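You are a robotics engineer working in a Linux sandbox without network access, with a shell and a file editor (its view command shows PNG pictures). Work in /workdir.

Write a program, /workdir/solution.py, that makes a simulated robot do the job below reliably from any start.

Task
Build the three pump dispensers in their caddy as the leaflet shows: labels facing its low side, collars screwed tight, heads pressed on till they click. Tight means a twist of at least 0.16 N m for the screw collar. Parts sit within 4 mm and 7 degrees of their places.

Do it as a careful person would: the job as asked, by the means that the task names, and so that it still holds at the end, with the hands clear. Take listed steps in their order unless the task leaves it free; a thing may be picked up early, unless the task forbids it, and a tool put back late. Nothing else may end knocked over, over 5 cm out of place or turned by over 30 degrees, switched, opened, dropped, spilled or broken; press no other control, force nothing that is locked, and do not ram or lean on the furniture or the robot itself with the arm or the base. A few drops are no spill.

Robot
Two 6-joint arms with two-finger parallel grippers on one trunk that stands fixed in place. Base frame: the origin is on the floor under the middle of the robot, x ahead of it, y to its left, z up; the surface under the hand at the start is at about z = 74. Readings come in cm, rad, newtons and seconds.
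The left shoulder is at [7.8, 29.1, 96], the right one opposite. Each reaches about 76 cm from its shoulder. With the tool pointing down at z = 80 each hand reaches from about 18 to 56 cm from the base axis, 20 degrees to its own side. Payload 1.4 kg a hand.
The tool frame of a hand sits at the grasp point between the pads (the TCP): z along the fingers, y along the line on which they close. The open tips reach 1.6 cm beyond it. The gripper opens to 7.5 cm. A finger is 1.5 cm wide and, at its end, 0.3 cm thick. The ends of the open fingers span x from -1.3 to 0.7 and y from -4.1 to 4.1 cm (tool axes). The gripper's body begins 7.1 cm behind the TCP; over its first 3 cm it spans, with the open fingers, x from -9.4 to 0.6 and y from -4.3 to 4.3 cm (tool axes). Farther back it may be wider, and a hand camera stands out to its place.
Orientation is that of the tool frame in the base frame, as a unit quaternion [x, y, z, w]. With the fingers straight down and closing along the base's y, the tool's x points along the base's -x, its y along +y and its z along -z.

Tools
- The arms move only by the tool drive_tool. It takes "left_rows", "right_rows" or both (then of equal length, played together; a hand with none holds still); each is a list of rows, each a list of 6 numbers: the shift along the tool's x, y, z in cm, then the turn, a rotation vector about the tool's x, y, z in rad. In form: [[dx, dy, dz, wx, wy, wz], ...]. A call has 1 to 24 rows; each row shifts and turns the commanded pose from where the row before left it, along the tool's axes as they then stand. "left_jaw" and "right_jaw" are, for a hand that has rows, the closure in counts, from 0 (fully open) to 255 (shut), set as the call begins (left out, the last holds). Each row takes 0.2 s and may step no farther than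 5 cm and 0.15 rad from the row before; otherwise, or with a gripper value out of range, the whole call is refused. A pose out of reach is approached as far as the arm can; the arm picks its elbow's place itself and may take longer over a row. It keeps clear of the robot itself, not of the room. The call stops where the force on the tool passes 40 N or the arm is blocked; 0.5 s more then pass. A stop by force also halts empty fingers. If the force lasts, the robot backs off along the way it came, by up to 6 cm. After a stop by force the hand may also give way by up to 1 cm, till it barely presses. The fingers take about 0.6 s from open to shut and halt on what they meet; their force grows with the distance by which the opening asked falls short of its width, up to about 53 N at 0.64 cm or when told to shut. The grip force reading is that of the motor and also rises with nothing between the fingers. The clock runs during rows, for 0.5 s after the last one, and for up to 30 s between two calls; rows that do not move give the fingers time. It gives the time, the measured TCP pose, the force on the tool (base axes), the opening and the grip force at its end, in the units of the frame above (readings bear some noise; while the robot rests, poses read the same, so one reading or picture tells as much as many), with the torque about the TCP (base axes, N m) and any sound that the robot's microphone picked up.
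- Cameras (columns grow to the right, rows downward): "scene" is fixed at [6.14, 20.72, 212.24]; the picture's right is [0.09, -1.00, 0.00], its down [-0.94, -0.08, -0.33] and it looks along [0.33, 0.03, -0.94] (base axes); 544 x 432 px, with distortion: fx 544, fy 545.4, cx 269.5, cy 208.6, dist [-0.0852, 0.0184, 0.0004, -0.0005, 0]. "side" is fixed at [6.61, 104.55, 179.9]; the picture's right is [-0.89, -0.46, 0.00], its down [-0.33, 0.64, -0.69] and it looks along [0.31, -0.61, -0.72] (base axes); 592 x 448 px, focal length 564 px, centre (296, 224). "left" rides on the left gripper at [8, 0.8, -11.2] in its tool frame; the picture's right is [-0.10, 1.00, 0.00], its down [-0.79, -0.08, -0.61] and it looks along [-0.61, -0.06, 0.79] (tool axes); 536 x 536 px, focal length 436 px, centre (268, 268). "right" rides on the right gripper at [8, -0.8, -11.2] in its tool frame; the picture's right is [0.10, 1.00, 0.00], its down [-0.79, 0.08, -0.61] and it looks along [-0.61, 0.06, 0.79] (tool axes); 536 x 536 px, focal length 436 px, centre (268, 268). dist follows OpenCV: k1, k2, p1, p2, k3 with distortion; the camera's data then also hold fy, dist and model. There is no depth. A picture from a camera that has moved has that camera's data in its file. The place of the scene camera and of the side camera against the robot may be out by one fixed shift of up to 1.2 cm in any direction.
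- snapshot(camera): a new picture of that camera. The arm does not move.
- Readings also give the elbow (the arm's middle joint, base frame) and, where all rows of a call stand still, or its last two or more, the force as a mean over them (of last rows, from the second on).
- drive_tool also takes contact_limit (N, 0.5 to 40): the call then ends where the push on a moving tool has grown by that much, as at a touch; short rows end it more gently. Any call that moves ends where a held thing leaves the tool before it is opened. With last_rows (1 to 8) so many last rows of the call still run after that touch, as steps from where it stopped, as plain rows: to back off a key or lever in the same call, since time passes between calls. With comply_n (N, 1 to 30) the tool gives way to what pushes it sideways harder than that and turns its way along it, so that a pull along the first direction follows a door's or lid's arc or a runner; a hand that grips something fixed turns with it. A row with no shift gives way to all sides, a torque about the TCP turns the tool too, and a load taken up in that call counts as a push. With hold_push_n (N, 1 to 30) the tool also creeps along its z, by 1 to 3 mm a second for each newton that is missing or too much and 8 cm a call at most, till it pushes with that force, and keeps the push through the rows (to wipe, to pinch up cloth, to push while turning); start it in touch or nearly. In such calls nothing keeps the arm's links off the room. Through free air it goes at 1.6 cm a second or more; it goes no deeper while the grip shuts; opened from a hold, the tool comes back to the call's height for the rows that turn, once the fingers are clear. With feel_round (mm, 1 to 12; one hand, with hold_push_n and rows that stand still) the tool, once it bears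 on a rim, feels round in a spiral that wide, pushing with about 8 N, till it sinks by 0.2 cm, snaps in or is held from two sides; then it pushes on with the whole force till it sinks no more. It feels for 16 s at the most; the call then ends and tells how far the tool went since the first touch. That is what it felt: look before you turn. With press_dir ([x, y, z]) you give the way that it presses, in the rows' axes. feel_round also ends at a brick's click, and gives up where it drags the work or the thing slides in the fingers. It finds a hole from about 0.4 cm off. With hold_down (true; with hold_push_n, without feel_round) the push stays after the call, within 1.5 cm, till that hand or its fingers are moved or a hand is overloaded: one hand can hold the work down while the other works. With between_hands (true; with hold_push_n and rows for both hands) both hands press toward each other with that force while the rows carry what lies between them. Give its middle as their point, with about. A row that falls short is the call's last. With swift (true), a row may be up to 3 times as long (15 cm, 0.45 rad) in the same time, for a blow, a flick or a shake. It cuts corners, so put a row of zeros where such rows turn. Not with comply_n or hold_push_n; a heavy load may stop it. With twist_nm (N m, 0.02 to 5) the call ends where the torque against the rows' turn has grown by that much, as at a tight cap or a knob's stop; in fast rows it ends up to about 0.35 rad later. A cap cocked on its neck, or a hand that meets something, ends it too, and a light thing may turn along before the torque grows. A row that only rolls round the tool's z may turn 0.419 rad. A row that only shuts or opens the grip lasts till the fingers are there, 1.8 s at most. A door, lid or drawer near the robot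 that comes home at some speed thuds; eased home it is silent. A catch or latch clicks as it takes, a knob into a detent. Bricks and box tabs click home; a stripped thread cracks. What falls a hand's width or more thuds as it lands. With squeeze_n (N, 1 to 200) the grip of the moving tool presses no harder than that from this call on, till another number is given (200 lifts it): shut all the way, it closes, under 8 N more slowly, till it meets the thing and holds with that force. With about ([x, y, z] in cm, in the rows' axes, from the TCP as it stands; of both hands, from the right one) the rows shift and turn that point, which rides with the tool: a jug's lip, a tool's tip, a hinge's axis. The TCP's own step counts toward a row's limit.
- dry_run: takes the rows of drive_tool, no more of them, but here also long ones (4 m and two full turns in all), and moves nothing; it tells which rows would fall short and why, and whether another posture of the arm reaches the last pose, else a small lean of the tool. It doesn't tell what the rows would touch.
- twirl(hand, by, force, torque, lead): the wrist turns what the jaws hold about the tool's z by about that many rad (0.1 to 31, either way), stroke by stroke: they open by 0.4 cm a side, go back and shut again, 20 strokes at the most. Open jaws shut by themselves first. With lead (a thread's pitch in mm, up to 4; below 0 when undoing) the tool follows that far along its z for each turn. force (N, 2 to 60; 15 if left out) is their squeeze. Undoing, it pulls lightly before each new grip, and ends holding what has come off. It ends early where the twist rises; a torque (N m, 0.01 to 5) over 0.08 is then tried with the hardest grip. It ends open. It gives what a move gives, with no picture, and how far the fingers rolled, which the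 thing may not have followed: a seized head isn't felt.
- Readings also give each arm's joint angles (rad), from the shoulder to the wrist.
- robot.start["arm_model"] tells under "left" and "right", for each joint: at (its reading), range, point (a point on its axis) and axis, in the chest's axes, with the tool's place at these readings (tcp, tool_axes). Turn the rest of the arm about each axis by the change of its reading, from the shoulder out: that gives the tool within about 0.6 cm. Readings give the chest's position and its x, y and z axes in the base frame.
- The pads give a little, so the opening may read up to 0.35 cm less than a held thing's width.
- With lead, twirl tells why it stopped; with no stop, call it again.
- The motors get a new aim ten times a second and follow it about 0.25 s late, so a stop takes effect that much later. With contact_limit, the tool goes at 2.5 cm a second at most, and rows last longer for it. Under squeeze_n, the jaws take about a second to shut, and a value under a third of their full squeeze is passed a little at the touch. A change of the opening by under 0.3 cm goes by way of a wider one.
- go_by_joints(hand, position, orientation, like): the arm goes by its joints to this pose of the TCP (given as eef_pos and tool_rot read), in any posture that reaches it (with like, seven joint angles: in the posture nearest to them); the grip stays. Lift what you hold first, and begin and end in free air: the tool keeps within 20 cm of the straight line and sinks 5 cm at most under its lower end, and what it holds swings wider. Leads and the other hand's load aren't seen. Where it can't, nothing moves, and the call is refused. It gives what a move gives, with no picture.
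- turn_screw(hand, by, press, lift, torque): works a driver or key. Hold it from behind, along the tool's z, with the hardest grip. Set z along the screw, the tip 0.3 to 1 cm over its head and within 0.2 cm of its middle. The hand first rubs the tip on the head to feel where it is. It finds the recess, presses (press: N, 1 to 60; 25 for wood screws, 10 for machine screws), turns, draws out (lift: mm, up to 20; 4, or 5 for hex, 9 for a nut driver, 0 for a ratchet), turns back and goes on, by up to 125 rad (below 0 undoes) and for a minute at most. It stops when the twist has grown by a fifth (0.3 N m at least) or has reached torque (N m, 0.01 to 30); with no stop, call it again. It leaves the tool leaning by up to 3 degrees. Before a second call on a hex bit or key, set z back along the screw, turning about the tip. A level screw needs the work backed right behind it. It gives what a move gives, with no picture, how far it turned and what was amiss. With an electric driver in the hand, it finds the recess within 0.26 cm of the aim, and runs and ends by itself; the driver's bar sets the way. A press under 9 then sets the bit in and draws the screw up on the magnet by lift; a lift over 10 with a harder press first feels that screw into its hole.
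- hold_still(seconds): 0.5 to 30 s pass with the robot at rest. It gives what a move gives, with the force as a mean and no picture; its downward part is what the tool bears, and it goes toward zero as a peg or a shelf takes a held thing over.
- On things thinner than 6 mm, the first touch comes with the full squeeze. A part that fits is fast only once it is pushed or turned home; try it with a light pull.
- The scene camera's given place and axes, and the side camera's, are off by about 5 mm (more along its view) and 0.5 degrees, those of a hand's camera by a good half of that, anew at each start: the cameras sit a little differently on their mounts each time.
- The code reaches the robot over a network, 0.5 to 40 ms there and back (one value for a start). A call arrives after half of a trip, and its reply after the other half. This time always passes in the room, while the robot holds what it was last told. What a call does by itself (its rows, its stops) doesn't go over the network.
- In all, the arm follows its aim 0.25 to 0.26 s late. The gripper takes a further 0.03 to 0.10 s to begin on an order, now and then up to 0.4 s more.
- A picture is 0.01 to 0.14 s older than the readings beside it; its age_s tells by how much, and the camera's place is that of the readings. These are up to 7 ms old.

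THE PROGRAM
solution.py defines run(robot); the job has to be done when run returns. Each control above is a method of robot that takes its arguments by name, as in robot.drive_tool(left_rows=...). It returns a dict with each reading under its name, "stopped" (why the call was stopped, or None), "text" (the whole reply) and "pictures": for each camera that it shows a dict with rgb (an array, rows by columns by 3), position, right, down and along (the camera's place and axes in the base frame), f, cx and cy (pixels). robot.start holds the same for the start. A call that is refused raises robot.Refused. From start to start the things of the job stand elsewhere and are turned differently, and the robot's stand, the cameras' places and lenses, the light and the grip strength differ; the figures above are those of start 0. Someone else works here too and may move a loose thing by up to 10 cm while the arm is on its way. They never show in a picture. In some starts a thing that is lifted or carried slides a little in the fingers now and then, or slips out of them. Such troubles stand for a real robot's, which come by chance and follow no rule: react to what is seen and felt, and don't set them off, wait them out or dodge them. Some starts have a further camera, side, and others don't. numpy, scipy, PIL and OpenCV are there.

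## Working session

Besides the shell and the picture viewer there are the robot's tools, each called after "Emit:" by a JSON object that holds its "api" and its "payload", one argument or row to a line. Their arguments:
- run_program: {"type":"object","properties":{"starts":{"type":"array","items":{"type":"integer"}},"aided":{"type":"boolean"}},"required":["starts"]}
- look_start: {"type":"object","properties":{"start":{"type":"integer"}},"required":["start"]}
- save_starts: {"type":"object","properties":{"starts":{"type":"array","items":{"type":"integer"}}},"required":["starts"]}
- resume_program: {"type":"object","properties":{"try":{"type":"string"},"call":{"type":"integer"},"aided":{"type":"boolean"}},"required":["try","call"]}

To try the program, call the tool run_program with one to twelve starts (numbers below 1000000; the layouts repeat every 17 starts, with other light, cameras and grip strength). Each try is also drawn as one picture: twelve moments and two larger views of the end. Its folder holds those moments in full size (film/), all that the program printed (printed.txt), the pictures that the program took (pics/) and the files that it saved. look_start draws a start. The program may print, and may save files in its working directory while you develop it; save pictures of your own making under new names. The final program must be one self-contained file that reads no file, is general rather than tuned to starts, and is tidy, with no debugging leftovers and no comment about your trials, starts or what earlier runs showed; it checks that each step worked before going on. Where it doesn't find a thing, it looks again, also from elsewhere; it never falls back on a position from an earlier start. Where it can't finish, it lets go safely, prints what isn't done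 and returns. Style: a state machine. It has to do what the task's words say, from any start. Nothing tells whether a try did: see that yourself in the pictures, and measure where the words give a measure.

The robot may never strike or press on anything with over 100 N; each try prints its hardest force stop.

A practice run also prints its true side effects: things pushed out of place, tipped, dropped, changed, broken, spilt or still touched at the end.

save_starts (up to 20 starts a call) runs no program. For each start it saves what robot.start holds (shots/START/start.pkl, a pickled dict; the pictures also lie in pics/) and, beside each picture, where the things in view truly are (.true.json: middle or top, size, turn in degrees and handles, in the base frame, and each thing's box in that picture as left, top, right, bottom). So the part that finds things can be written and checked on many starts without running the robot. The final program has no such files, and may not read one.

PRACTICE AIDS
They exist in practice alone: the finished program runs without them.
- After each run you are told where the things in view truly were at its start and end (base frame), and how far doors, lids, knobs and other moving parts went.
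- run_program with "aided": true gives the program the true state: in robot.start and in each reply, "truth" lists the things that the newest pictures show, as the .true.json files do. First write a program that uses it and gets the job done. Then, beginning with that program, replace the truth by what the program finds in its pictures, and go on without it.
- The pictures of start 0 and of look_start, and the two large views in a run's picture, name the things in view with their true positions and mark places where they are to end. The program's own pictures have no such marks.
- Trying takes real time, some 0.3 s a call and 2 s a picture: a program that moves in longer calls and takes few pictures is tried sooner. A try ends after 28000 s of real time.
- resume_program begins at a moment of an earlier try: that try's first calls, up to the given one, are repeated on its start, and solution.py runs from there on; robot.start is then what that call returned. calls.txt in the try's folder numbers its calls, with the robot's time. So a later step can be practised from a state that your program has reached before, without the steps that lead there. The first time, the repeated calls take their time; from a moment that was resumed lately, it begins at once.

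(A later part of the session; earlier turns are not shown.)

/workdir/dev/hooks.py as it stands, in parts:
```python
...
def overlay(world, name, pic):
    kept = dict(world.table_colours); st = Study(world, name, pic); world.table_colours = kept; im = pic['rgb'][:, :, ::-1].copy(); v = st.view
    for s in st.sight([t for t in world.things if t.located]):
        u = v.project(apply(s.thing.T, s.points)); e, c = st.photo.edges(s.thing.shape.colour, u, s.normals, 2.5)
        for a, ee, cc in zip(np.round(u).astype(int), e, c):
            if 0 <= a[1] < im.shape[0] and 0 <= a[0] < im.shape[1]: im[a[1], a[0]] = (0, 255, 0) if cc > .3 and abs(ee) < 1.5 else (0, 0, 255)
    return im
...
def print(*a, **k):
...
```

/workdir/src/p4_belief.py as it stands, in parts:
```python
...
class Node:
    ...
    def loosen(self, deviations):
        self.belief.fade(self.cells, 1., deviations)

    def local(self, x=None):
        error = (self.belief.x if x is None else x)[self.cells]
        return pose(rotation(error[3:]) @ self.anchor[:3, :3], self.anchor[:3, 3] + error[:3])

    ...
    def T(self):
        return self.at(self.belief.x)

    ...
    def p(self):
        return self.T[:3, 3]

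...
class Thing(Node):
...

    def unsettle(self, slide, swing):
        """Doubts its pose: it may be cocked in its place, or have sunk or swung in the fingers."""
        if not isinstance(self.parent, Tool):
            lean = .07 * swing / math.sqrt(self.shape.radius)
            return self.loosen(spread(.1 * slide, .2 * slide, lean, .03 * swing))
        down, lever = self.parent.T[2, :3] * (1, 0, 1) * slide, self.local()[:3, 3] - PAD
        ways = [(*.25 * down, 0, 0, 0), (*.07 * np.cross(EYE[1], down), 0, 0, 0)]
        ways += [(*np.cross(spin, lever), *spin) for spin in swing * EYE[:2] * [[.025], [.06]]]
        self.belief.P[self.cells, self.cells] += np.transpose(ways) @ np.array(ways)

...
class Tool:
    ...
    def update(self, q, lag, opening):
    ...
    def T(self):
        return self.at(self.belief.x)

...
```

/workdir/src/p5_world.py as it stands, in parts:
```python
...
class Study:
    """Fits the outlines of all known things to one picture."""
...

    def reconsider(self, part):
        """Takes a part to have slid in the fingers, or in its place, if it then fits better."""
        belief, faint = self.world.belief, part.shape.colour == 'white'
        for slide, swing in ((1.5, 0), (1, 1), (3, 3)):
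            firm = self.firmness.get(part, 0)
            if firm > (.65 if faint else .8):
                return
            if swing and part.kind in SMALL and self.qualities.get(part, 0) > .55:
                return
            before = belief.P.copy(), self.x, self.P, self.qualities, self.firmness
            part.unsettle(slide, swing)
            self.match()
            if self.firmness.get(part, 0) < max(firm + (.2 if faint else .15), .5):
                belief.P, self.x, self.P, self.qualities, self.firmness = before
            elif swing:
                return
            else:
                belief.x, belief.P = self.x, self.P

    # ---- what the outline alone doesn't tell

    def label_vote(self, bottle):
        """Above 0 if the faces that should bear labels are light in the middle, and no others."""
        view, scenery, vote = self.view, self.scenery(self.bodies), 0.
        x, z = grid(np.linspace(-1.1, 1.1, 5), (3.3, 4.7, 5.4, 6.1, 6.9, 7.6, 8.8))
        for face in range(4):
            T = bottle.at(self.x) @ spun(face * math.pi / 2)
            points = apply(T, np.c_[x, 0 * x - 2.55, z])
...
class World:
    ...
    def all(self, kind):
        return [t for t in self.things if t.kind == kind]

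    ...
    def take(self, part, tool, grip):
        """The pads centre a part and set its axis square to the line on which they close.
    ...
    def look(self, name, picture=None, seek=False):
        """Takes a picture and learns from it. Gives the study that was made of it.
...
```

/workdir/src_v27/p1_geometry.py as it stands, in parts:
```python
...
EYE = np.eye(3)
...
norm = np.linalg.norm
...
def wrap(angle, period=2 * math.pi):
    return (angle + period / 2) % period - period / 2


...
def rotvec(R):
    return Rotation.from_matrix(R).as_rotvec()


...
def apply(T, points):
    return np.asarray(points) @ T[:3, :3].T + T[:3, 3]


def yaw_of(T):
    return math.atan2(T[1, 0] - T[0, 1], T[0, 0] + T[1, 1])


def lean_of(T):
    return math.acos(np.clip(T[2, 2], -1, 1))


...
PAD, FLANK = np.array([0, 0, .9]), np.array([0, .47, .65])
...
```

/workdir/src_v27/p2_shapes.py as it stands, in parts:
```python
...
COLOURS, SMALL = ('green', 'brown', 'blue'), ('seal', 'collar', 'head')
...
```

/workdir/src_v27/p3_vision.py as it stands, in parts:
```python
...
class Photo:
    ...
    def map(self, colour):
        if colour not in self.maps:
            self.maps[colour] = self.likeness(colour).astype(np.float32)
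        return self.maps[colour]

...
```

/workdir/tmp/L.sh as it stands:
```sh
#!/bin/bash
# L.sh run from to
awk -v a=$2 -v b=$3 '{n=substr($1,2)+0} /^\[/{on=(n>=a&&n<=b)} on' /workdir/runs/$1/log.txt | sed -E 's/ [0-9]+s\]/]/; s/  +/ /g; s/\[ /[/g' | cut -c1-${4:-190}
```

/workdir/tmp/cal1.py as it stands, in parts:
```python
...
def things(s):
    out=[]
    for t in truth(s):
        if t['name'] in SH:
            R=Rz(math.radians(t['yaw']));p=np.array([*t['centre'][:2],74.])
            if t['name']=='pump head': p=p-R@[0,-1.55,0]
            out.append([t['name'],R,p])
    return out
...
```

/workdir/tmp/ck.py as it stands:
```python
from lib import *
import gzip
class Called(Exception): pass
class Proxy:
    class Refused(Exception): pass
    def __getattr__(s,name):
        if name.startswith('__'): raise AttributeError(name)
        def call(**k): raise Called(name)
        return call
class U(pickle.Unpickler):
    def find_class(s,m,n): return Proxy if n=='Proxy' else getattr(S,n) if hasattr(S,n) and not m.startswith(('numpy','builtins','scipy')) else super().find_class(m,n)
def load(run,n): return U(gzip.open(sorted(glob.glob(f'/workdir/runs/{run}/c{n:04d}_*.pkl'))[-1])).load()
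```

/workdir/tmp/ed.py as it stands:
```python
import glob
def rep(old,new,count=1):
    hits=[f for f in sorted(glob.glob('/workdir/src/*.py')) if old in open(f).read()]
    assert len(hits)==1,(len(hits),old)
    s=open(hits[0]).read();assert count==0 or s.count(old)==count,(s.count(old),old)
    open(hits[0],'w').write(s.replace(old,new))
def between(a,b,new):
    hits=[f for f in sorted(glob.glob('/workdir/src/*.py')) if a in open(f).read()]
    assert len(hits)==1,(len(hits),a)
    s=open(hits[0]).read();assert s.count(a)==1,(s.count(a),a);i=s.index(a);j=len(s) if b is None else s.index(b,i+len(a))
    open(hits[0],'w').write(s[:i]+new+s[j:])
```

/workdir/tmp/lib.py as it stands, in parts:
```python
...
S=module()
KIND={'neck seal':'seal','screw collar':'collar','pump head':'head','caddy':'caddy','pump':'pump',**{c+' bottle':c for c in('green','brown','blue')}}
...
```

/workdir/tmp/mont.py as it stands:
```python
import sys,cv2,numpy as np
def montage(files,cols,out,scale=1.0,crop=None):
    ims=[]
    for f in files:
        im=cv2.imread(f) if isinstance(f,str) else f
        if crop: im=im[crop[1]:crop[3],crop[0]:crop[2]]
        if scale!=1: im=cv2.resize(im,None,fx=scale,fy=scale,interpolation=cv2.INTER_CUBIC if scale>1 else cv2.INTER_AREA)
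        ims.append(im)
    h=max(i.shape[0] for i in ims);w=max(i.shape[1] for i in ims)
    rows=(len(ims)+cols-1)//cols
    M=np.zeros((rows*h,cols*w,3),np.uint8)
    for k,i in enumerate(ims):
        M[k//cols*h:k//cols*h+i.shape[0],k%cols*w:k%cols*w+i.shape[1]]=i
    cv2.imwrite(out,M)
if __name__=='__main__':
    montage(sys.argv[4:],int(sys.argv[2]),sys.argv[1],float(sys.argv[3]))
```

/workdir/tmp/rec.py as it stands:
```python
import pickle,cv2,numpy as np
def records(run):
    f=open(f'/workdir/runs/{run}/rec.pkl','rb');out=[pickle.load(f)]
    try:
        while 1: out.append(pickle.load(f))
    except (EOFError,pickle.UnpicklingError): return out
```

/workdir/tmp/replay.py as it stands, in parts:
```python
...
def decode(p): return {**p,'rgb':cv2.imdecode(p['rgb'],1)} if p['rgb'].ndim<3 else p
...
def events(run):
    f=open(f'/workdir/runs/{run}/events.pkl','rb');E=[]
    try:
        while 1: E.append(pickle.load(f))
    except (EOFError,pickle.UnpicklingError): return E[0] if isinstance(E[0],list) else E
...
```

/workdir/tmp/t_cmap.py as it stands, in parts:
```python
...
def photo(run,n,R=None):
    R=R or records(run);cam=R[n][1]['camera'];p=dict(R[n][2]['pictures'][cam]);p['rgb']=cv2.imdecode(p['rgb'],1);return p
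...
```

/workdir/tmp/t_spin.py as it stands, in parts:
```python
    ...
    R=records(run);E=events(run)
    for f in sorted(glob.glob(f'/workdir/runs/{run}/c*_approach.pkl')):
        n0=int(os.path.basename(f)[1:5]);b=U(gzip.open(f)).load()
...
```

```bash
cd /workdir/tmp; cat > t_pump.py <<'EOF'
from ck import *
from replay import events, decode, records
import os
VERB=os.environ.get('V')
_m=S.Study.match
def match(self):
    _m(self)
    if VERB:
        for t in self.shares:
            if isinstance(t.parent,S.Tool) and t.kind!='finger': print('       q %.2f f %.2f'%(self.qualities.get(t,-1),self.firmness.get(t,-1)),self.x[t.cells][:3].round(2),np.degrees(self.x[t.cells][3:]).round(1))
S.Study.match=match
def go(run,n0,R,E):
    b=U(gzip.open(f'/workdir/runs/{run}/c{n0:04d}_approach.pkl')).load();w=b.world;h=b.plan.part;out=[];seen=False
    get=lambda i:None if i is None else w.tools[i] if isinstance(i,str) else w.things[i]
    for n,state,op,*a in E:
        if n<n0 or n==n0 and state!='approach': continue
        if state not in('approach','grasp','align','inspect','choose','thread'): break
        if op=='update': w.tools[a[0]].update(*a[1:])
        elif op=='loosen': get(a[0]).loosen(a[1])
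        elif op=='take': w.take(get(a[0]),get(a[1]),a[2]);seen=True
        elif op=='lose': break
        elif op=='look':
            n+=not a[1]
            if state=='inspect': h.unsettle(1,1)
            try: st=w.look(a[0],decode(R[n][2]['pictures'][a[0]]),a[2])
            except S.Setback: break
            c=S.apply(h.T,(0,0,-3.6))
            tr=[t for t in R[n][2].get('truth',[]) if t['name']=='pump' and np.linalg.norm(np.array(t['centre'])-c)<3]
            if seen and tr:
                e=(np.degrees(S.lean_of(h.T))-tr[0].get('tilt',0));out.append((n,state,a[0],e,c-tr[0]['centre'],st.qualities.get(h,-1),st.firmness.get(h,-1)))
                if VERB: print(n,state,a[0],'lean err %.1f'%e,out[-1][4].round(2),'q %.2f f %.2f'%out[-1][5:])
    return out
if __name__=='__main__':
    run=sys.argv[1];go(run,int(sys.argv[2]),records(run),events(run))
EOF
export OMP_NUM_THREADS=1 OPENBLAS_NUM_THREADS=1; cat lib.py; V=1 python t_pump.py 027_start104 450
```

```text
import sys,glob,types,pickle,json,cv2,numpy as np,math,time
sys.path[:0]=['/workdir/tmp']
np.set_printoptions(precision=2,suppress=True,linewidth=200)
def module():
    src=''.join(open(f).read() for f in sorted(glob.glob('/workdir/src/p*.py')))
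    open('/workdir/tmp/sol_mod.py','w').write(src)
    import sol_mod;return sol_mod
S=module()
KIND={'neck seal':'seal','screw collar':'collar','pump head':'head','caddy':'caddy','pump':'pump',**{c+' bottle':c for c in('green','brown','blue')}}
def true_poses(T):
    out=[]
    for t in T:
        if t['name'] not in KIND: continue
        k=KIND[t['name']];yaw=math.radians(t['yaw']);sh=S.SHAPES[k];p=np.array(t['centre'],float)-S.turn(2,yaw)@(0,-1.55 if k=='head' else 0,0)
        p[2]-={'seal':.64,'pump':-3.6,'caddy':3.1,'collar':1.1,'head':1.1}.get(k,6.1);out.append((k,p,yaw))
    return out
def compare(world,T):
    o=[];TP=true_poses(T)
    for t in world.things:
        if t.kind in('rack','leaflet'):
            o.append('%s %s'%(t.kind,'%.0f,%.0f,%.0f'%(*t.p[:2],math.degrees(S.yaw_of(t.T))) if t.located else '--'));continue
        if not t.located:o.append(t.kind+' --');continue
        k,p,yaw=min([a for a in TP if a[0]==t.kind],key=lambda a:np.linalg.norm(a[1]-t.p))
        o.append('%s%s %.1f%s'%(t.kind[:4],'?'*int(t.doubted),np.linalg.norm(p-t.p),'/%.0f'%math.degrees(S.wrap(S.yaw_of(t.T)-yaw,t.shape.period)) if t.shape.period else ''))
    return ' | '.join(o)
def overlay(world,name,pic,k=1.5):
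    st=S.Study(world,name,pic);im=cv2.resize(pic['rgb'][:,:,::-1].copy(),None,fx=k,fy=k,interpolation=cv2.INTER_CUBIC);v=st.view
    tool=st.camera.parent
    for s in st.sight([t for t in world.things if t.located]+(list(tool.fingers.values()) if tool else [])):
        u=v.project(S.apply(s.thing.T,s.points));e,c=st.photo.edges(s.thing.shape.colour,u,s.normals,2.5)
        for a,ee,cc in zip(u,e,c): cv2.circle(im,tuple(np.round((a+.5)*k-.5).astype(int).tolist()),1,(0,255,0) if cc>.3 and abs(ee)<1.2 else (0,0,255),-1 if k>1.6 else 0)
    return im
       q -1.00 f -1.00 [0. 0. 0.] [0. 0. 0.]
       q -1.00 f -1.00 [0. 0. 0.] [0. 0. 0.]
       q -1.00 f 0.33 [0. 0. 0.] [0. 0. 0.]
       q 0.47 f 0.46 [0.52 0.05 0.26] [-2.6  4.3  1.7]
       q 0.58 f 0.52 [0.65 0.03 0.05] [-2.6 16.1  0.9]
462 grasp right lean err 13.2 [-0.46 -0.87  0.86] q 0.58 f 0.52
       q 0.47 f 0.10 [0.66 0.03 0.04] [-2.4 16.3  0.9]
       q 0.61 f 0.33 [0.84 0.04 0.27] [-2.8 15.9  0.7]
       q 0.62 f 0.24 [0.81 0.04 0.24] [-2.8 15.7  0.8]
       q 0.64 f 0.27 [0.91 0.05 0.33] [-3.  12.5  0.8]
464 align right lean err 14.7 [-0.81 -0.66  1.07] q 0.47 f 0.10
       q 0.50 f 0.07 [0.66 0.03 0.05] [-2.4 16.2  0.9]
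       q 0.63 f 0.33 [0.88 0.04 0.2 ] [-2.6 15.9  0.8]
       q 0.69 f 0.35 [0.88 0.04 0.26] [-2.6 13.7  0.9]
       q -1.00 f -1.00 [0.66 0.03 0.04] [-2.4 16.3  0.9]
466 align right lean err -13.2 [-1.35 -0.88  0.33] q 0.50 f 0.07
       q -1.00 f -1.00 [0.66 0.03 0.05] [-2.4 16.2  0.9]
       q 0.60 f 0.20 [0.88 0.03 0.17] [-2.5 15.9  0.9]
       q 0.66 f 0.24 [0.87 0.04 0.23] [-2.5 13.7  0.9]
       q -1.00 f -1.00 [0.66 0.03 0.05] [-2.4 16.2  0.9]
468 align right lean err -14.5 [-1.46 -0.86  0.27] q -1.00 f -1.00
       q -1.00 f -1.00 [0.66 0.03 0.05] [-2.4 16.2  0.9]
       q -1.00 f -1.00 [0.66 0.03 0.05] [-2.4 16.2  0.9]
       q -1.00 f -1.00 [0.66 0.03 0.05] [-2.4 16.2  0.9]
       q -1.00 f 0.26 [0.66 0.03 0.05] [-2.4 16.2  0.9]
471 inspect left lean err -14.5 [-1.45 -0.85  0.29] q -1.00 f -1.00
       q 0.64 f 0.28 [0.78 0.03 0.14] [-2.4 15.5  0.9]
       q -1.00 f -1.00 [0.66 0.03 0.05] [-2.4 16.2  0.9]
       q -1.00 f -1.00 [0.66 0.03 0.05] [-2.4 16.2  0.9]
       q -1.00 f -1.00 [0.66 0.03 0.05] [-2.4 16.2  0.9]
476 thread right lean err -13.9 [-1.37 -0.69  0.31] q 0.64 f 0.28
       q -1.00 f -1.00 [0.78 0.03 0.14] [-2.4 15.5  0.9]
       q -1.00 f -1.00 [0.78 0.03 0.14] [-2.4 15.5  0.9]
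       q -1.00 f -1.00 [0.78 0.03 0.14] [-2.4 15.5  0.9]
       q -1.00 f -1.00 [0.78 0.03 0.14] [-2.4 15.5  0.9]
478 thread right lean err -14.8 [-1.41 -0.64  0.23] q -1.00 f -1.00
```

```bash
cd /workdir/tmp; export OMP_NUM_THREADS=1 OPENBLAS_NUM_THREADS=1; cat > t_p2.py <<'EOF'
from t_pump import *
run,n0,n1=sys.argv[1],int(sys.argv[2]),int(sys.argv[3]);R=records(run);E=events(run)
b=U(gzip.open(f'/workdir/runs/{run}/c{n0:04d}_approach.pkl')).load();w=b.world;h=b.plan.part
get=lambda i:None if i is None else w.tools[i] if isinstance(i,str) else w.things[i]
for n,state,op,*a in E:
    if n<n0 or n==n0 and state!='approach': continue
    if op=='update': w.tools[a[0]].update(*a[1:])
    elif op=='loosen': get(a[0]).loosen(a[1])
    elif op=='take': w.take(get(a[0]),get(a[1]),a[2])
    elif op=='look':
        n+=not a[1];pic=decode(R[n][2]['pictures'][a[0]])
        if n>=n1: break
        last=pic;st=w.look(a[0],pic,a[2]);lo=overlay(w,a[0],pic,3)
im=overlay(w,a[0],pic,3)
st=S.Study(w,a[0],pic);m=cv2.resize(cv2.cvtColor((255*st.photo.map('white')).astype(np.uint8),cv2.COLOR_GRAY2BGR),None,fx=3,fy=3)
cv2.imwrite('m.png',np.hstack([x[:950,600:1020] for x in (lo,im,m)]))
print(w.table_colours,S.rotvec(h.local()[:3,:3]),h.local()[:3,3])
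EOF
python t_p2.py 027_start104 450 462
```

```text
{'left': array([184., 169., 141.]), 'right': array([240., 215., 176.]), 'scene': array([197., 181., 149.]), 'side': array([217., 195., 168.])} [-0.4  -2.23  0.19] [ 0.95 -0.    1.78]
```

View /workdir/tmp/m.png

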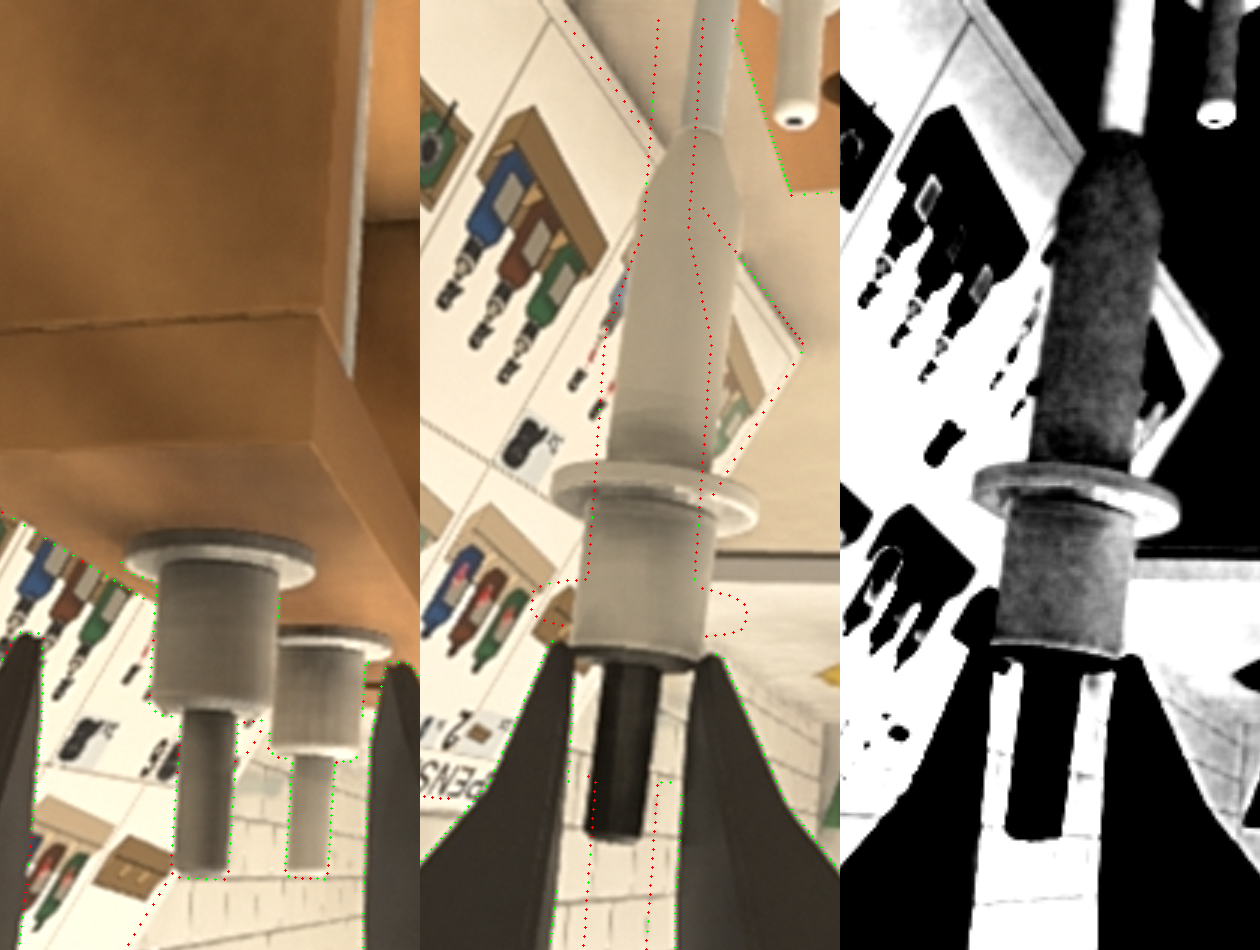

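```bash
cd /workdir/tmp; export OMP_NUM_THREADS=1 OPENBLAS_NUM_THREADS=1; cat > t_held.py <<'EOF'
from ck import *
from replay import events, decode, records
import os
VERB=os.environ.get('V')
MID={'seal':(0,0,.64),'pump':(0,0,-3.6),'caddy':(0,0,3.1),'collar':(0,0,1.1),'head':(0,-1.55,1.1)}
calls=[0]
_m=S.Study.match
def match(self):
    _m(self);calls[0]+=1
    if VERB:
        for t in self.shares:
            if isinstance(t.parent,S.Tool) and t.kind!='finger':
                L=t.local(self.x);print('       q %.2f f %.2f'%(self.qualities.get(t,-1),self.firmness.get(t,-1)),L[:3,3].round(2),np.degrees(S.rotvec(L[:3,:3]@REF[0].T)).round(1))
S.Study.match=match
REF=[np.eye(3)]
def err(t,truth):
    c=S.apply(t.T,MID.get(t.kind,(0,0,6.1)))
    tr=[x for x in truth if KIND.get(x['name'])==t.kind and np.linalg.norm(np.array(x['centre'])-c)<3.5]
    if not tr: return None
    x=min(tr,key=lambda x:np.linalg.norm(np.array(x['centre'])-c))
    return c-x['centre'],np.degrees(S.lean_of(t.T))-x.get('tilt',0),np.degrees(S.wrap(S.yaw_of(t.T)-np.radians(x['yaw']),t.shape.period)) if t.shape.period else 0
def go(run,n0,R,E):
    b=U(gzip.open(f'/workdir/runs/{run}/c{n0:04d}_approach.pkl')).load();w=b.world;h=b.plan.part;out=[];seen=False;base=np.zeros(3);extra=0
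    if not b.plan.place.entry or not b.plan.place.anchor: return h.kind,[],0
    get=lambda i:None if i is None else w.tools[i] if isinstance(i,str) else w.things[i]
    for n,state,op,*a in E:
        if n<n0 or n==n0 and state!='approach': continue
        if state not in('approach','grasp','align','inspect','thread','centre'): break
        if op=='update': w.tools[a[0]].update(*a[1:])
        elif op=='loosen': get(a[0]).loosen(a[1])
        elif op=='take': w.take(get(a[0]),get(a[1]),a[2]);seen=True;REF[0]=h.local()[:3,:3]
        elif op=='lose': return h.kind,[],0
        elif op=='look':
            n+=not a[1]
            if state=='inspect': h.unsettle(1,1)
            calls[0]=0
            try: st=w.look(a[0],decode(R[n][2]['pictures'][a[0]]),a[2])
            except S.Setback: break
            extra+=seen and calls[0]>1
            truth=R[n][2].get('truth',[]);e=err(b.plan.place.anchor,truth) if b.plan.place.anchor.kind!='rack' else None
            if e: base=e[0]
            e=err(h,truth)
            if seen and e:
                out.append((n,state,a[0],e[0]-base,e[1],e[2],st.qualities.get(h,-1),st.firmness.get(h,-1)))
                if VERB: print(n,state,a[0],out[-1][3].round(2),'lean %.1f yaw %.1f q %.2f f %.2f'%out[-1][4:])
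    return h.kind,out,extra
def one(job):
    run,ns=job;R=records(run);E=events(run);res={}
    for n0 in ns or [int(os.path.basename(f)[1:5]) for f in sorted(glob.glob(f'/workdir/runs/{run}/c*_approach.pkl'))]:
        try: k,out,extra=go(run,n0,R,E)
        except Exception as e: print(run,n0,repr(e));continue
        if len(out)>1: res[run,n0]=k,out,extra
    return res
if __name__=='__main__':
    if VERB: run=sys.argv[1];go(run,int(sys.argv[2]),records(run),events(run));sys.exit()
    import multiprocessing as mp
    if len(sys.argv)>2:
        old=pickle.load(open(sys.argv[2],'rb'));jobs={}
        for (run,n0),(k,out,extra) in old.items():
            if extra: jobs.setdefault(run,[]).append(n0)
        jobs=list(jobs.items())
    else: jobs=[(os.path.basename(d),None) for d in sorted(glob.glob('/workdir/runs/02[57]_*'))]
    res={}
    with mp.Pool(2) as p:
        for r in p.imap_unordered(one,jobs): res.update(r)
    pickle.dump(res,open(sys.argv[1],'wb'));print(len(res),sum(1 for v in res.values() if v[2]))
EOF
time python t_held.py held0.pkl 2>&1 | tail
```

```text
362 155
real	3m48.731s
user	6m57.620s
sys	0m4.535s
```

```bash
cd /workdir/tmp; cat > s_held.py <<'EOF'
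import pickle,sys,numpy as np
np.set_printoptions(precision=2,suppress=True,linewidth=200)
A=[pickle.load(open(f,'rb')) for f in sys.argv[1:]]
def pick(out):
    pre=[o for o in out if o[1] in('align','inspect')];return [pre[-1] if pre else out[0],out[-1]]
def bad(o): return max(np.linalg.norm(o[3][:2])/.3,abs(o[3][2])/.4,abs(o[4])/4,abs(o[5])/6)
keys=[k for k in sorted(A[-1]) if all(k in a for a in A)]
for k in keys:
    if any(bad(o)>1 for a in A for o in pick(a[k][1])):
        print(k[0][2:].replace('_start','/'),k[1],A[0][k][0],' || '.join(' | '.join('%.2f %5.2f l%3.0f y%3.0f f%.2f'%(np.linalg.norm(o[3][:2]),o[3][2],o[4],o[5],o[7]) for o in pick(a[k][1])) for a in A))
for a in A:
    for kind in ('seal','pump','collar','head','bottle'):
        r=np.array([[np.linalg.norm(o[3][:2]),o[3][2],o[4],o[5],bad(o)>1] for k in keys if (a[k][0]==kind or kind=='bottle' and a[k][0] in('green','blue','brown')) for o in pick(a[k][1])[:1]])
        print(kind,len(r),np.sqrt((r[:,:4]**2).mean(0)),int(r[:,4].sum()))
EOF
python s_held.py held0.pkl
```

```text
5/42 211 pump 0.16 -0.41 l -0 y  0 f0.38 | 0.43 -0.29 l  1 y  0 f0.76
5/47 746 head 0.86  0.02 l -1 y-32 f-1.00 | 0.92  0.07 l -1 y-31 f-1.00
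5/55 244 pump 0.41 -0.25 l  1 y  0 f0.25 | 0.14 -0.04 l  0 y  0 f0.85
5/57 14 pump 0.35 -0.04 l  0 y  0 f0.90 | 0.28 -0.09 l -0 y  0 f0.89
5/68 16 pump 0.37  0.00 l  0 y  0 f0.86 | 0.54  0.02 l  0 y  0 f0.86
5/68 1047 head 1.04 -0.23 l  0 y-41 f-1.00 | 1.07 -0.20 l -0 y-41 f-1.00
7/101 15 pump 1.12 -0.10 l -0 y  0 f0.90 | 0.89 -0.18 l  1 y  0 f0.77
7/102 351 pump 0.54  0.10 l  7 y  0 f0.53 | 0.08 -0.03 l  0 y  0 f0.88
7/102 914 head 0.96 -0.27 l -0 y-38 f-1.00 | 0.89 -0.31 l  0 y-38 f-1.00
7/104 112 pump 0.40  0.17 l  1 y  0 f0.89 | 0.53 -0.14 l -1 y  0 f0.91
7/104 450 pump 1.64  0.26 l-14 y  0 f-1.00 | 1.88  0.50 l-14 y  0 f0.01
7/105 750 head 0.50  0.02 l -1 y 16 f0.74 | 0.50  0.02 l  1 y 15 f0.86
7/108 14 pump 1.02 -0.03 l -0 y  0 f0.80 | 0.89 -0.41 l -0 y  0 f0.71
7/108 896 head 0.54  0.02 l  0 y-18 f0.86 | 0.54  0.02 l -1 y-18 f0.86
7/109 387 seal 0.11  0.08 l -9 y  0 f0.66 | 0.04  0.00 l -7 y  0 f0.56
7/110 267 pump 0.33 -0.23 l  1 y  0 f0.73 | 0.12 -0.03 l  0 y  0 f0.82
7/111 63 brown 0.32  0.11 l  0 y -1 f0.91 | 0.15 -0.01 l -1 y -0 f0.91
seal 74 [0.09 0.06 1.3  0.  ] 1
pump 81 [0.28 0.12 1.85 0.  ] 10
collar 68 [0.09 0.06 0.6  0.  ] 0
head 67 [0.24 0.07 0.7  8.45] 5
bottle 72 [0.11 0.06 0.47 0.83] 1
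```

```bash
cd /workdir; for x in "025_start47 746" "025_start68 1047" "027_start102 914" "027_start105 750" "027_start108 896"; do set -- $x; bash tmp/L.sh $1 $2 $(($2+16)) 150 | grep "head true\|== approach\|jaws"; echo; done; ls runs/025_start47/o07[5-6]* runs/025_start68/o10[56]* runs/027_start102/o09[23]* runs/027_start105/o076* runs/027_start108/o09[01]* | tr '\n' ' '
```

```text
[746] == approach head of the blue bottle left cost 2.91 tilt -15 head [25.86 26.31 74. ] 
[747] jaws (4.8,) 4.86 0.1
[749] head true [26.6 26.1 75.1] yaw 86.0 tilt 0 err [0.81 0.08 0. ] dyaw -0.4 lean 0.0 Q0.93/1.00 
[751] head true [26.6 26.1 75.1] yaw 86.0 tilt 0 err [0.8 0.12 0. ] dyaw -0.4 lean 0.0 Q0.96/0.90 
[756] jaws (0, 45) 2.36 40.8
[758] head true [27. 26.9 77.5] yaw 115.0 tilt 0 err [0.91 -0.72 0.08] dyaw -29.6 lean 1.0 Q0.70/0.40 inhand [-0.13 0.02 -0.08] [0. 0.1 0.1]
[761] head true [30.7 44.7 95.8] yaw -14.0 tilt 2 err [0.14 0.55 0.12] dyaw -29.6 lean 1.2 Q-1.00/-1.00 inhand [-0.13 0.02 -0.08] [0. 0.1 0.1]

[1047] == approach head of the blue bottle left cost 5.21 tilt -10 head [28.76 -1.74 74.01] 
[1048] jaws (4.8,) 4.84 0.1
[1050] head true [30.4 -3. 75.1] yaw 32.0 tilt 0 err [-0.81 -0.01 0.01] dyaw 0.5 lean 0.0 Q0.96/0.87 
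[1054] head true [30.4 -3. 75.1] yaw 32.0 tilt 0 err [-0.77 0.01 0.01] dyaw 0.6 lean 0.0 Q0.90/0.90 
[1061] jaws (0, 45) 2.35 40.8
[1063] head true [30.4 -1.8 77.5] yaw 70.0 tilt 1 err [-1.32 -0.64 -0.19] dyaw -37.5 lean 1.2 Q0.74/0.39 inhand [0.29 0. 0.06] [0.1 0.1 0.1]

[914] == approach head of the blue bottle left cost 5.20 tilt -10 head [29.26 -1.7 74. ] 
[915] jaws (4.8,) 4.85 0.1
[917] head true [30.4 -3. 75.1] yaw 32.0 tilt 0 err [-0.32 -0.03 0. ] dyaw 0.7 lean 0.0 Q0.94/1.00 
[921] head true [30.4 -3. 75.1] yaw 32.0 tilt 0 err [-0.32 -0.03 0. ] dyaw 0.6 lean 0.0 Q0.92/0.86 
[924] jaws (0, 45) 2.34 40.2
[926] head true [30.5 -2.3 77.3] yaw 68.0 tilt 0 err [-0.71 -0.69 -0.7 ] dyaw -35.6 lean 7.7 Q0.74/0.39 inhand [0.44 0. 0.59] [-0.4 7.4 0.1]
[929] head true [49.2 25.3 96.1] yaw -44.0 tilt 7 err [-0.76 0.61 -0.7 ] dyaw -35.5 lean 1.2 Q0.83/0.41 inhand [0.46 0. 0.51] [-0.6 6.2 0.2]

[750] == approach head of the brown bottle left cost 5.20 tilt 20 head [31.1 -21.3 74. ] 
[751] jaws (4.8,) 4.83 0.0
[753] head true [33.1 -21. 75.1] yaw 98.0 tilt 0 err [-0.44 -0.08 -0.01] dyaw -0.1 lean 0.0 Q0.98/1.00 
[756] head true [33.1 -21. 75.1] yaw 98.0 tilt 0 err [-0.45 -0.09 -0.01] dyaw -0.1 lean 0.0 Q0.90/0.90 
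[759] jaws (0, 45) 2.33 41.7
[761] head true [33.4 -21.9 78.8] yaw 83.0 tilt 1 err [-0.37 0.25 -0. ] dyaw 15.1 lean 1.5 Q0.79/0.47 inhand [-0.15 0.01 -0.06] [0. 0. -0.1]
[763] head true [45.3 14.8 90.9] yaw 14.0 tilt 37 err [0.16 -0.01 0.21] dyaw 21.5 lean 37.0 Q0.79/0.45 inhand [-0.16 0.02 -0.05] [0. 0. -0.1]
[765] head true [52.1 15.3 95.2] yaw 64.0 tilt 2 err [-0.18 0.25 0.03] dyaw 15.4 lean 1.6 Q0.80/0.45 inhand [-0.16 0.02 -0.05] [0. 0. -0.1]

[896] == approach head of the brown bottle left cost 4.53 tilt 20 head [25.5 35.97 74. ] 
[897] jaws (4.8,) 4.84 0.0
[899] head true [28.1 37.3 75.1] yaw 104.0 tilt 0 err [-1.07 -0.96 -0. ] dyaw 0.0 lean 0.0 Q0.82/1.00 
[903] head true [28.1 37.3 75.1] yaw 104.0 tilt 0 err [-1.07 -0.95 -0. ] dyaw -0.1 lean 0.1 Q0.79/0.91 
[905] jaws (0, 45) 2.36 42.6
[907] head true [27.8 37.7 77.9] yaw 122.0 tilt 0 err [-0.75 -1.41 -0.02] dyaw -18.1 lean 0.5 Q0.88/0.43 inhand [0.05 0. 0.01] [-0. -0.1 0. ]
[910] head true [40.7 46.4 90.9] yaw 168.0 tilt 36 err [-0.66 -1.08 0.19] dyaw -23.3 lean 36.4 Q0.88/0.44 inhand [0.06 0.01 -0. ] [-0. -0.1 0.1]
[912] head true [47.6 45.2 95.5] yaw 109.0 tilt 0 err [-0.99 -1.37 -0.03] dyaw -18.4 lean 0.2 Q0.88/0.44 inhand [0.06 0.01 -0.01] [-0. -0.1 0.1]

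runs/025_start47/o0751_left.jpg runs/025_start47/o0758_left.jpg runs/025_start47/o0761_left.jpg runs/025_start47/o0763_left.jpg runs/025_start47/o0766_left.jpg runs/025_start68/o1050_left.jpg runs/025_start68/o1054_left.jpg runs/025_start68/o1063_left.jpg runs/025_start68/o1066_left.jpg runs/025_start68/o1068_left.jpg runs/027_start102/o0921_left.jpg runs/027_start102/o0926_left.jpg runs/027_start102/o0929_left.jpg runs/027_start102/o0931_left.jpg runs/027_start102/o0935_left.jpg runs/027_start105/o0761_left.jpg runs/027_start105/o0763_left.jpg runs/027_start105/o0765_left.jpg runs/027_start105/o0767_left.jpg runs/027_start108/o0903_left.jpg runs/027_start108/o0907_left.jpg runs/027_start108/o0910_left.jpg runs/027_start108/o0912_left.jpg runs/027_start108/o0914_left.jpg runs/027_start108/o0918_left.jpg 
```

```bash
cd /workdir; python tmp/mont.py tmp/m.png 3 0.75 runs/025_start47/o0751_left.jpg runs/025_start47/o0758_left.jpg runs/025_start47/o0763_left.jpg runs/027_start102/o0921_left.jpg runs/027_start102/o0926_left.jpg runs/027_start102/o0931_left.jpg runs/027_start108/o0903_left.jpg runs/027_start108/o0907_left.jpg runs/027_start108/o0914_left.jpg
```

```text
(no output)
```

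View /workdir/tmp/m.png

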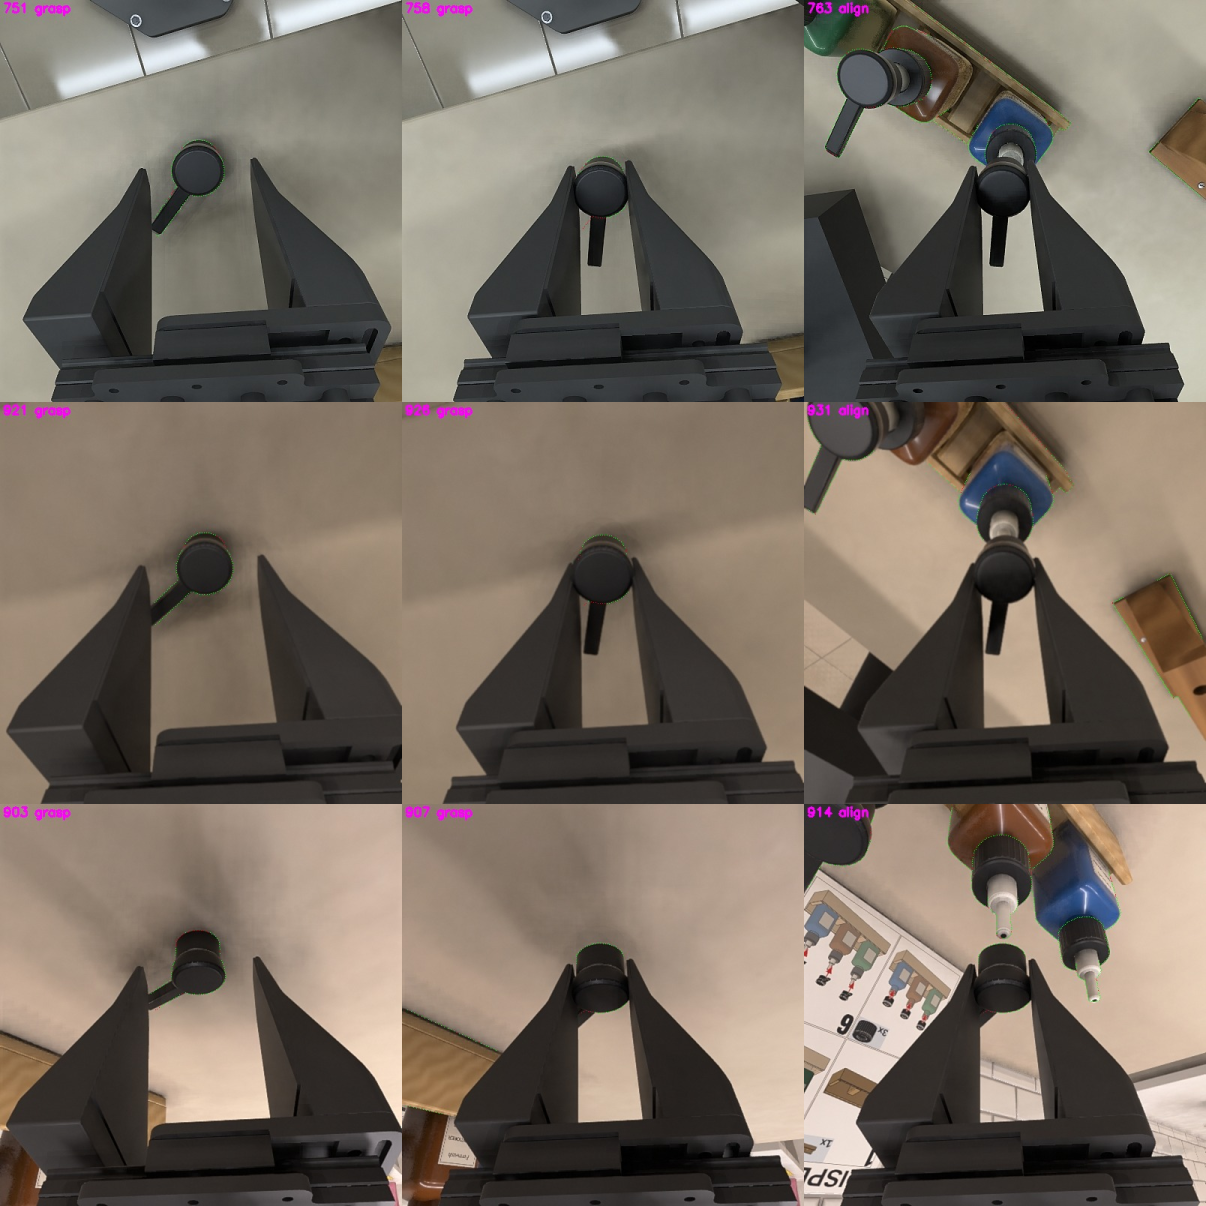

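```bash
cd /workdir/tmp; export OMP_NUM_THREADS=1 OPENBLAS_NUM_THREADS=1; cp -r ../src ../src_v28; cat > e32.py <<'EOF'
from ed import *
between('''    def reconsider(self, part):
''','''    # ---- what the outline alone''','''    def reconsider(self, part):
        """Takes a part to have slid in the fingers, or in its place, if it then fits better."""
        belief, faint = self.world.belief, part.shape.colour == 'white'
        for slide, swing, sunk in ((1.5, 0, 0), (1, 1, 0), (1.5, 1.5, 1), (3, 3, 0)):
            firm = self.firmness.get(part, 0)
            if firm > (.65 if faint else .8):
                return
            if swing and part.kind in SMALL and self.qualities.get(part, 0) > .55:
                return
            if sunk and part.kind != 'pump':
                continue
            before = belief.x.copy(), belief.P.copy(), self.x.copy(), self.P.copy()
            ratings = self.qualities, self.firmness
            part.unsettle(slide, swing, sunk)
            self.match()
            if self.firmness.get(part, 0) < max(firm + (.2 if faint else .15), .5):
                belief.x, belief.P, self.x, self.P = before
                self.qualities, self.firmness = ratings
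            elif swing:
                return
            else:
                belief.x, belief.P = self.x, self.P

''')
rep('''    def unsettle(self, slide, swing):
''','''    def unsettle(self, slide, swing, sunk=0.):
''')
rep('''        down, lever = self.parent.T[2, :3] * (1, 0, 1) * slide, self.local()[:3, 3] - PAD
        ways = [(*.25 * down, 0, 0, 0), (*.07 * np.cross(EYE[1], down), 0, 0, 0)]
''','''        down, lever = -self.parent.T[2, :3] * (1, 0, 1), self.local()[:3, 3] - PAD
        self.belief.x[self.cells][:3] += sunk * down
        ways = [(*slide * way, 0, 0, 0) for way in (.25 * down, .07 * np.cross(EYE[1], down))]
''')
EOF
python e32.py; V=1 python t_held.py 027_start104 450;  V=1 python t_held.py 027_start102 351
```

```text
       q -1.00 f -1.00 [ 0.95 -0.    1.78] [0. 0. 0.]
       q -1.00 f -1.00 [ 0.95 -0.    1.78] [0. 0. 0.]
       q -1.00 f 0.33 [ 0.95 -0.    1.78] [0. 0. 0.]
       q 0.47 f 0.46 [1.46 0.05 2.04] [-2.6  4.3  1.7]
       q 0.84 f 0.85 [1.95 0.08 2.51] [-4.2  1.1  0.5]
462 grasp right [ 0.23 -0.11 -0.01] lean -0.0 yaw 0.0 q 0.84 f 0.85
       q 0.85 f 0.87 [1.95 0.08 2.51] [-4.2  1.4  0.5]
464 align right [ 0.01 -0.07 -0.02] lean 0.2 yaw 0.0 q 0.85 f 0.87
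       q 0.89 f 0.81 [1.95 0.08 2.51] [-4.1  1.4  0.4]
466 align right [ 0.07 -0.27 -0.18] lean 0.0 yaw 0.0 q 0.89 f 0.81
       q 0.89 f 0.80 [1.95 0.08 2.51] [-4.1  1.3  0.4]
468 align right [-0.05 -0.25 -0.24] lean -0.7 yaw 0.0 q 0.89 f 0.80
       q 0.89 f 0.81 [1.8  0.09 2.61] [-4.6  1.   0.3]
471 inspect left [ 0.12 -0.11 -0.04] lean -0.2 yaw 0.0 q 0.89 f 0.81
       q 0.90 f 0.80 [1.9  0.08 2.63] [-4.2  1.2  0.3]
476 thread right [ 0.08 -0.02 -0.02] lean 0.3 yaw 0.0 q 0.90 f 0.80
       q 0.84 f 0.86 [1.9  0.08 2.62] [-4.2  1.2  0.3]
478 thread right [ 0.02 -0.16 -0.  ] lean -0.5 yaw 0.0 q 0.84 f 0.86
       q 0.90 f 0.80 [1.91 0.08 2.62] [-4.2  1.2  0.3]
482 centre right [ 0.03 -0.56  0.17] lean -0.4 yaw 0.0 q 0.90 f 0.80
       q 0.71 f 0.76 [ 0.69 -0.01  1.91] [-0.   0.   0.3]
365 grasp left [ 0.09 -0.09  0.21] lean 0.4 yaw 0.0 q 0.71 f 0.76
       q 0.95 f 0.96 [ 0.69 -0.    1.91] [-0.1  0.1  0.3]
368 align left [0.05 0.09 0.03] lean -0.4 yaw 0.0 q 0.95 f 0.96
       q 0.81 f 0.84 [ 0.69 -0.    1.91] [-0.1  0.1  0.3]
370 align left [0.24 0.24 0.01] lean 0.3 yaw 0.0 q 0.81 f 0.84
       q 0.80 f 0.83 [ 0.7  -0.    1.91] [-0.1  0.2  0.3]
372 align left [-0.04 -0.   -0.04] lean 0.6 yaw 0.0 q 0.80 f 0.83
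       q 0.67 f 0.29 [ 0.73 -0.01  1.87] [ 0.4 -0.2  0.3]
       q 0.68 f 0.37 [ 0.77 -0.    1.91] [ 0.  -0.1  0.3]
       q 0.70 f 0.44 [ 0.77 -0.    1.92] [-0.2 -0.   0.3]
       q 0.66 f 0.50 [ 0.68 -0.03  1.8 ] [ 1.6 -0.5  0.3]
376 inspect right [-0.08  0.01  0.09] lean 1.1 yaw 0.0 q 0.66 f 0.50
       q 0.81 f 0.77 [ 0.72 -0.    1.86] [ 0.1 -0.1  0.3]
386 thread left [0.06 0.04 0.01] lean -0.3 yaw 0.0 q 0.81 f 0.77
```

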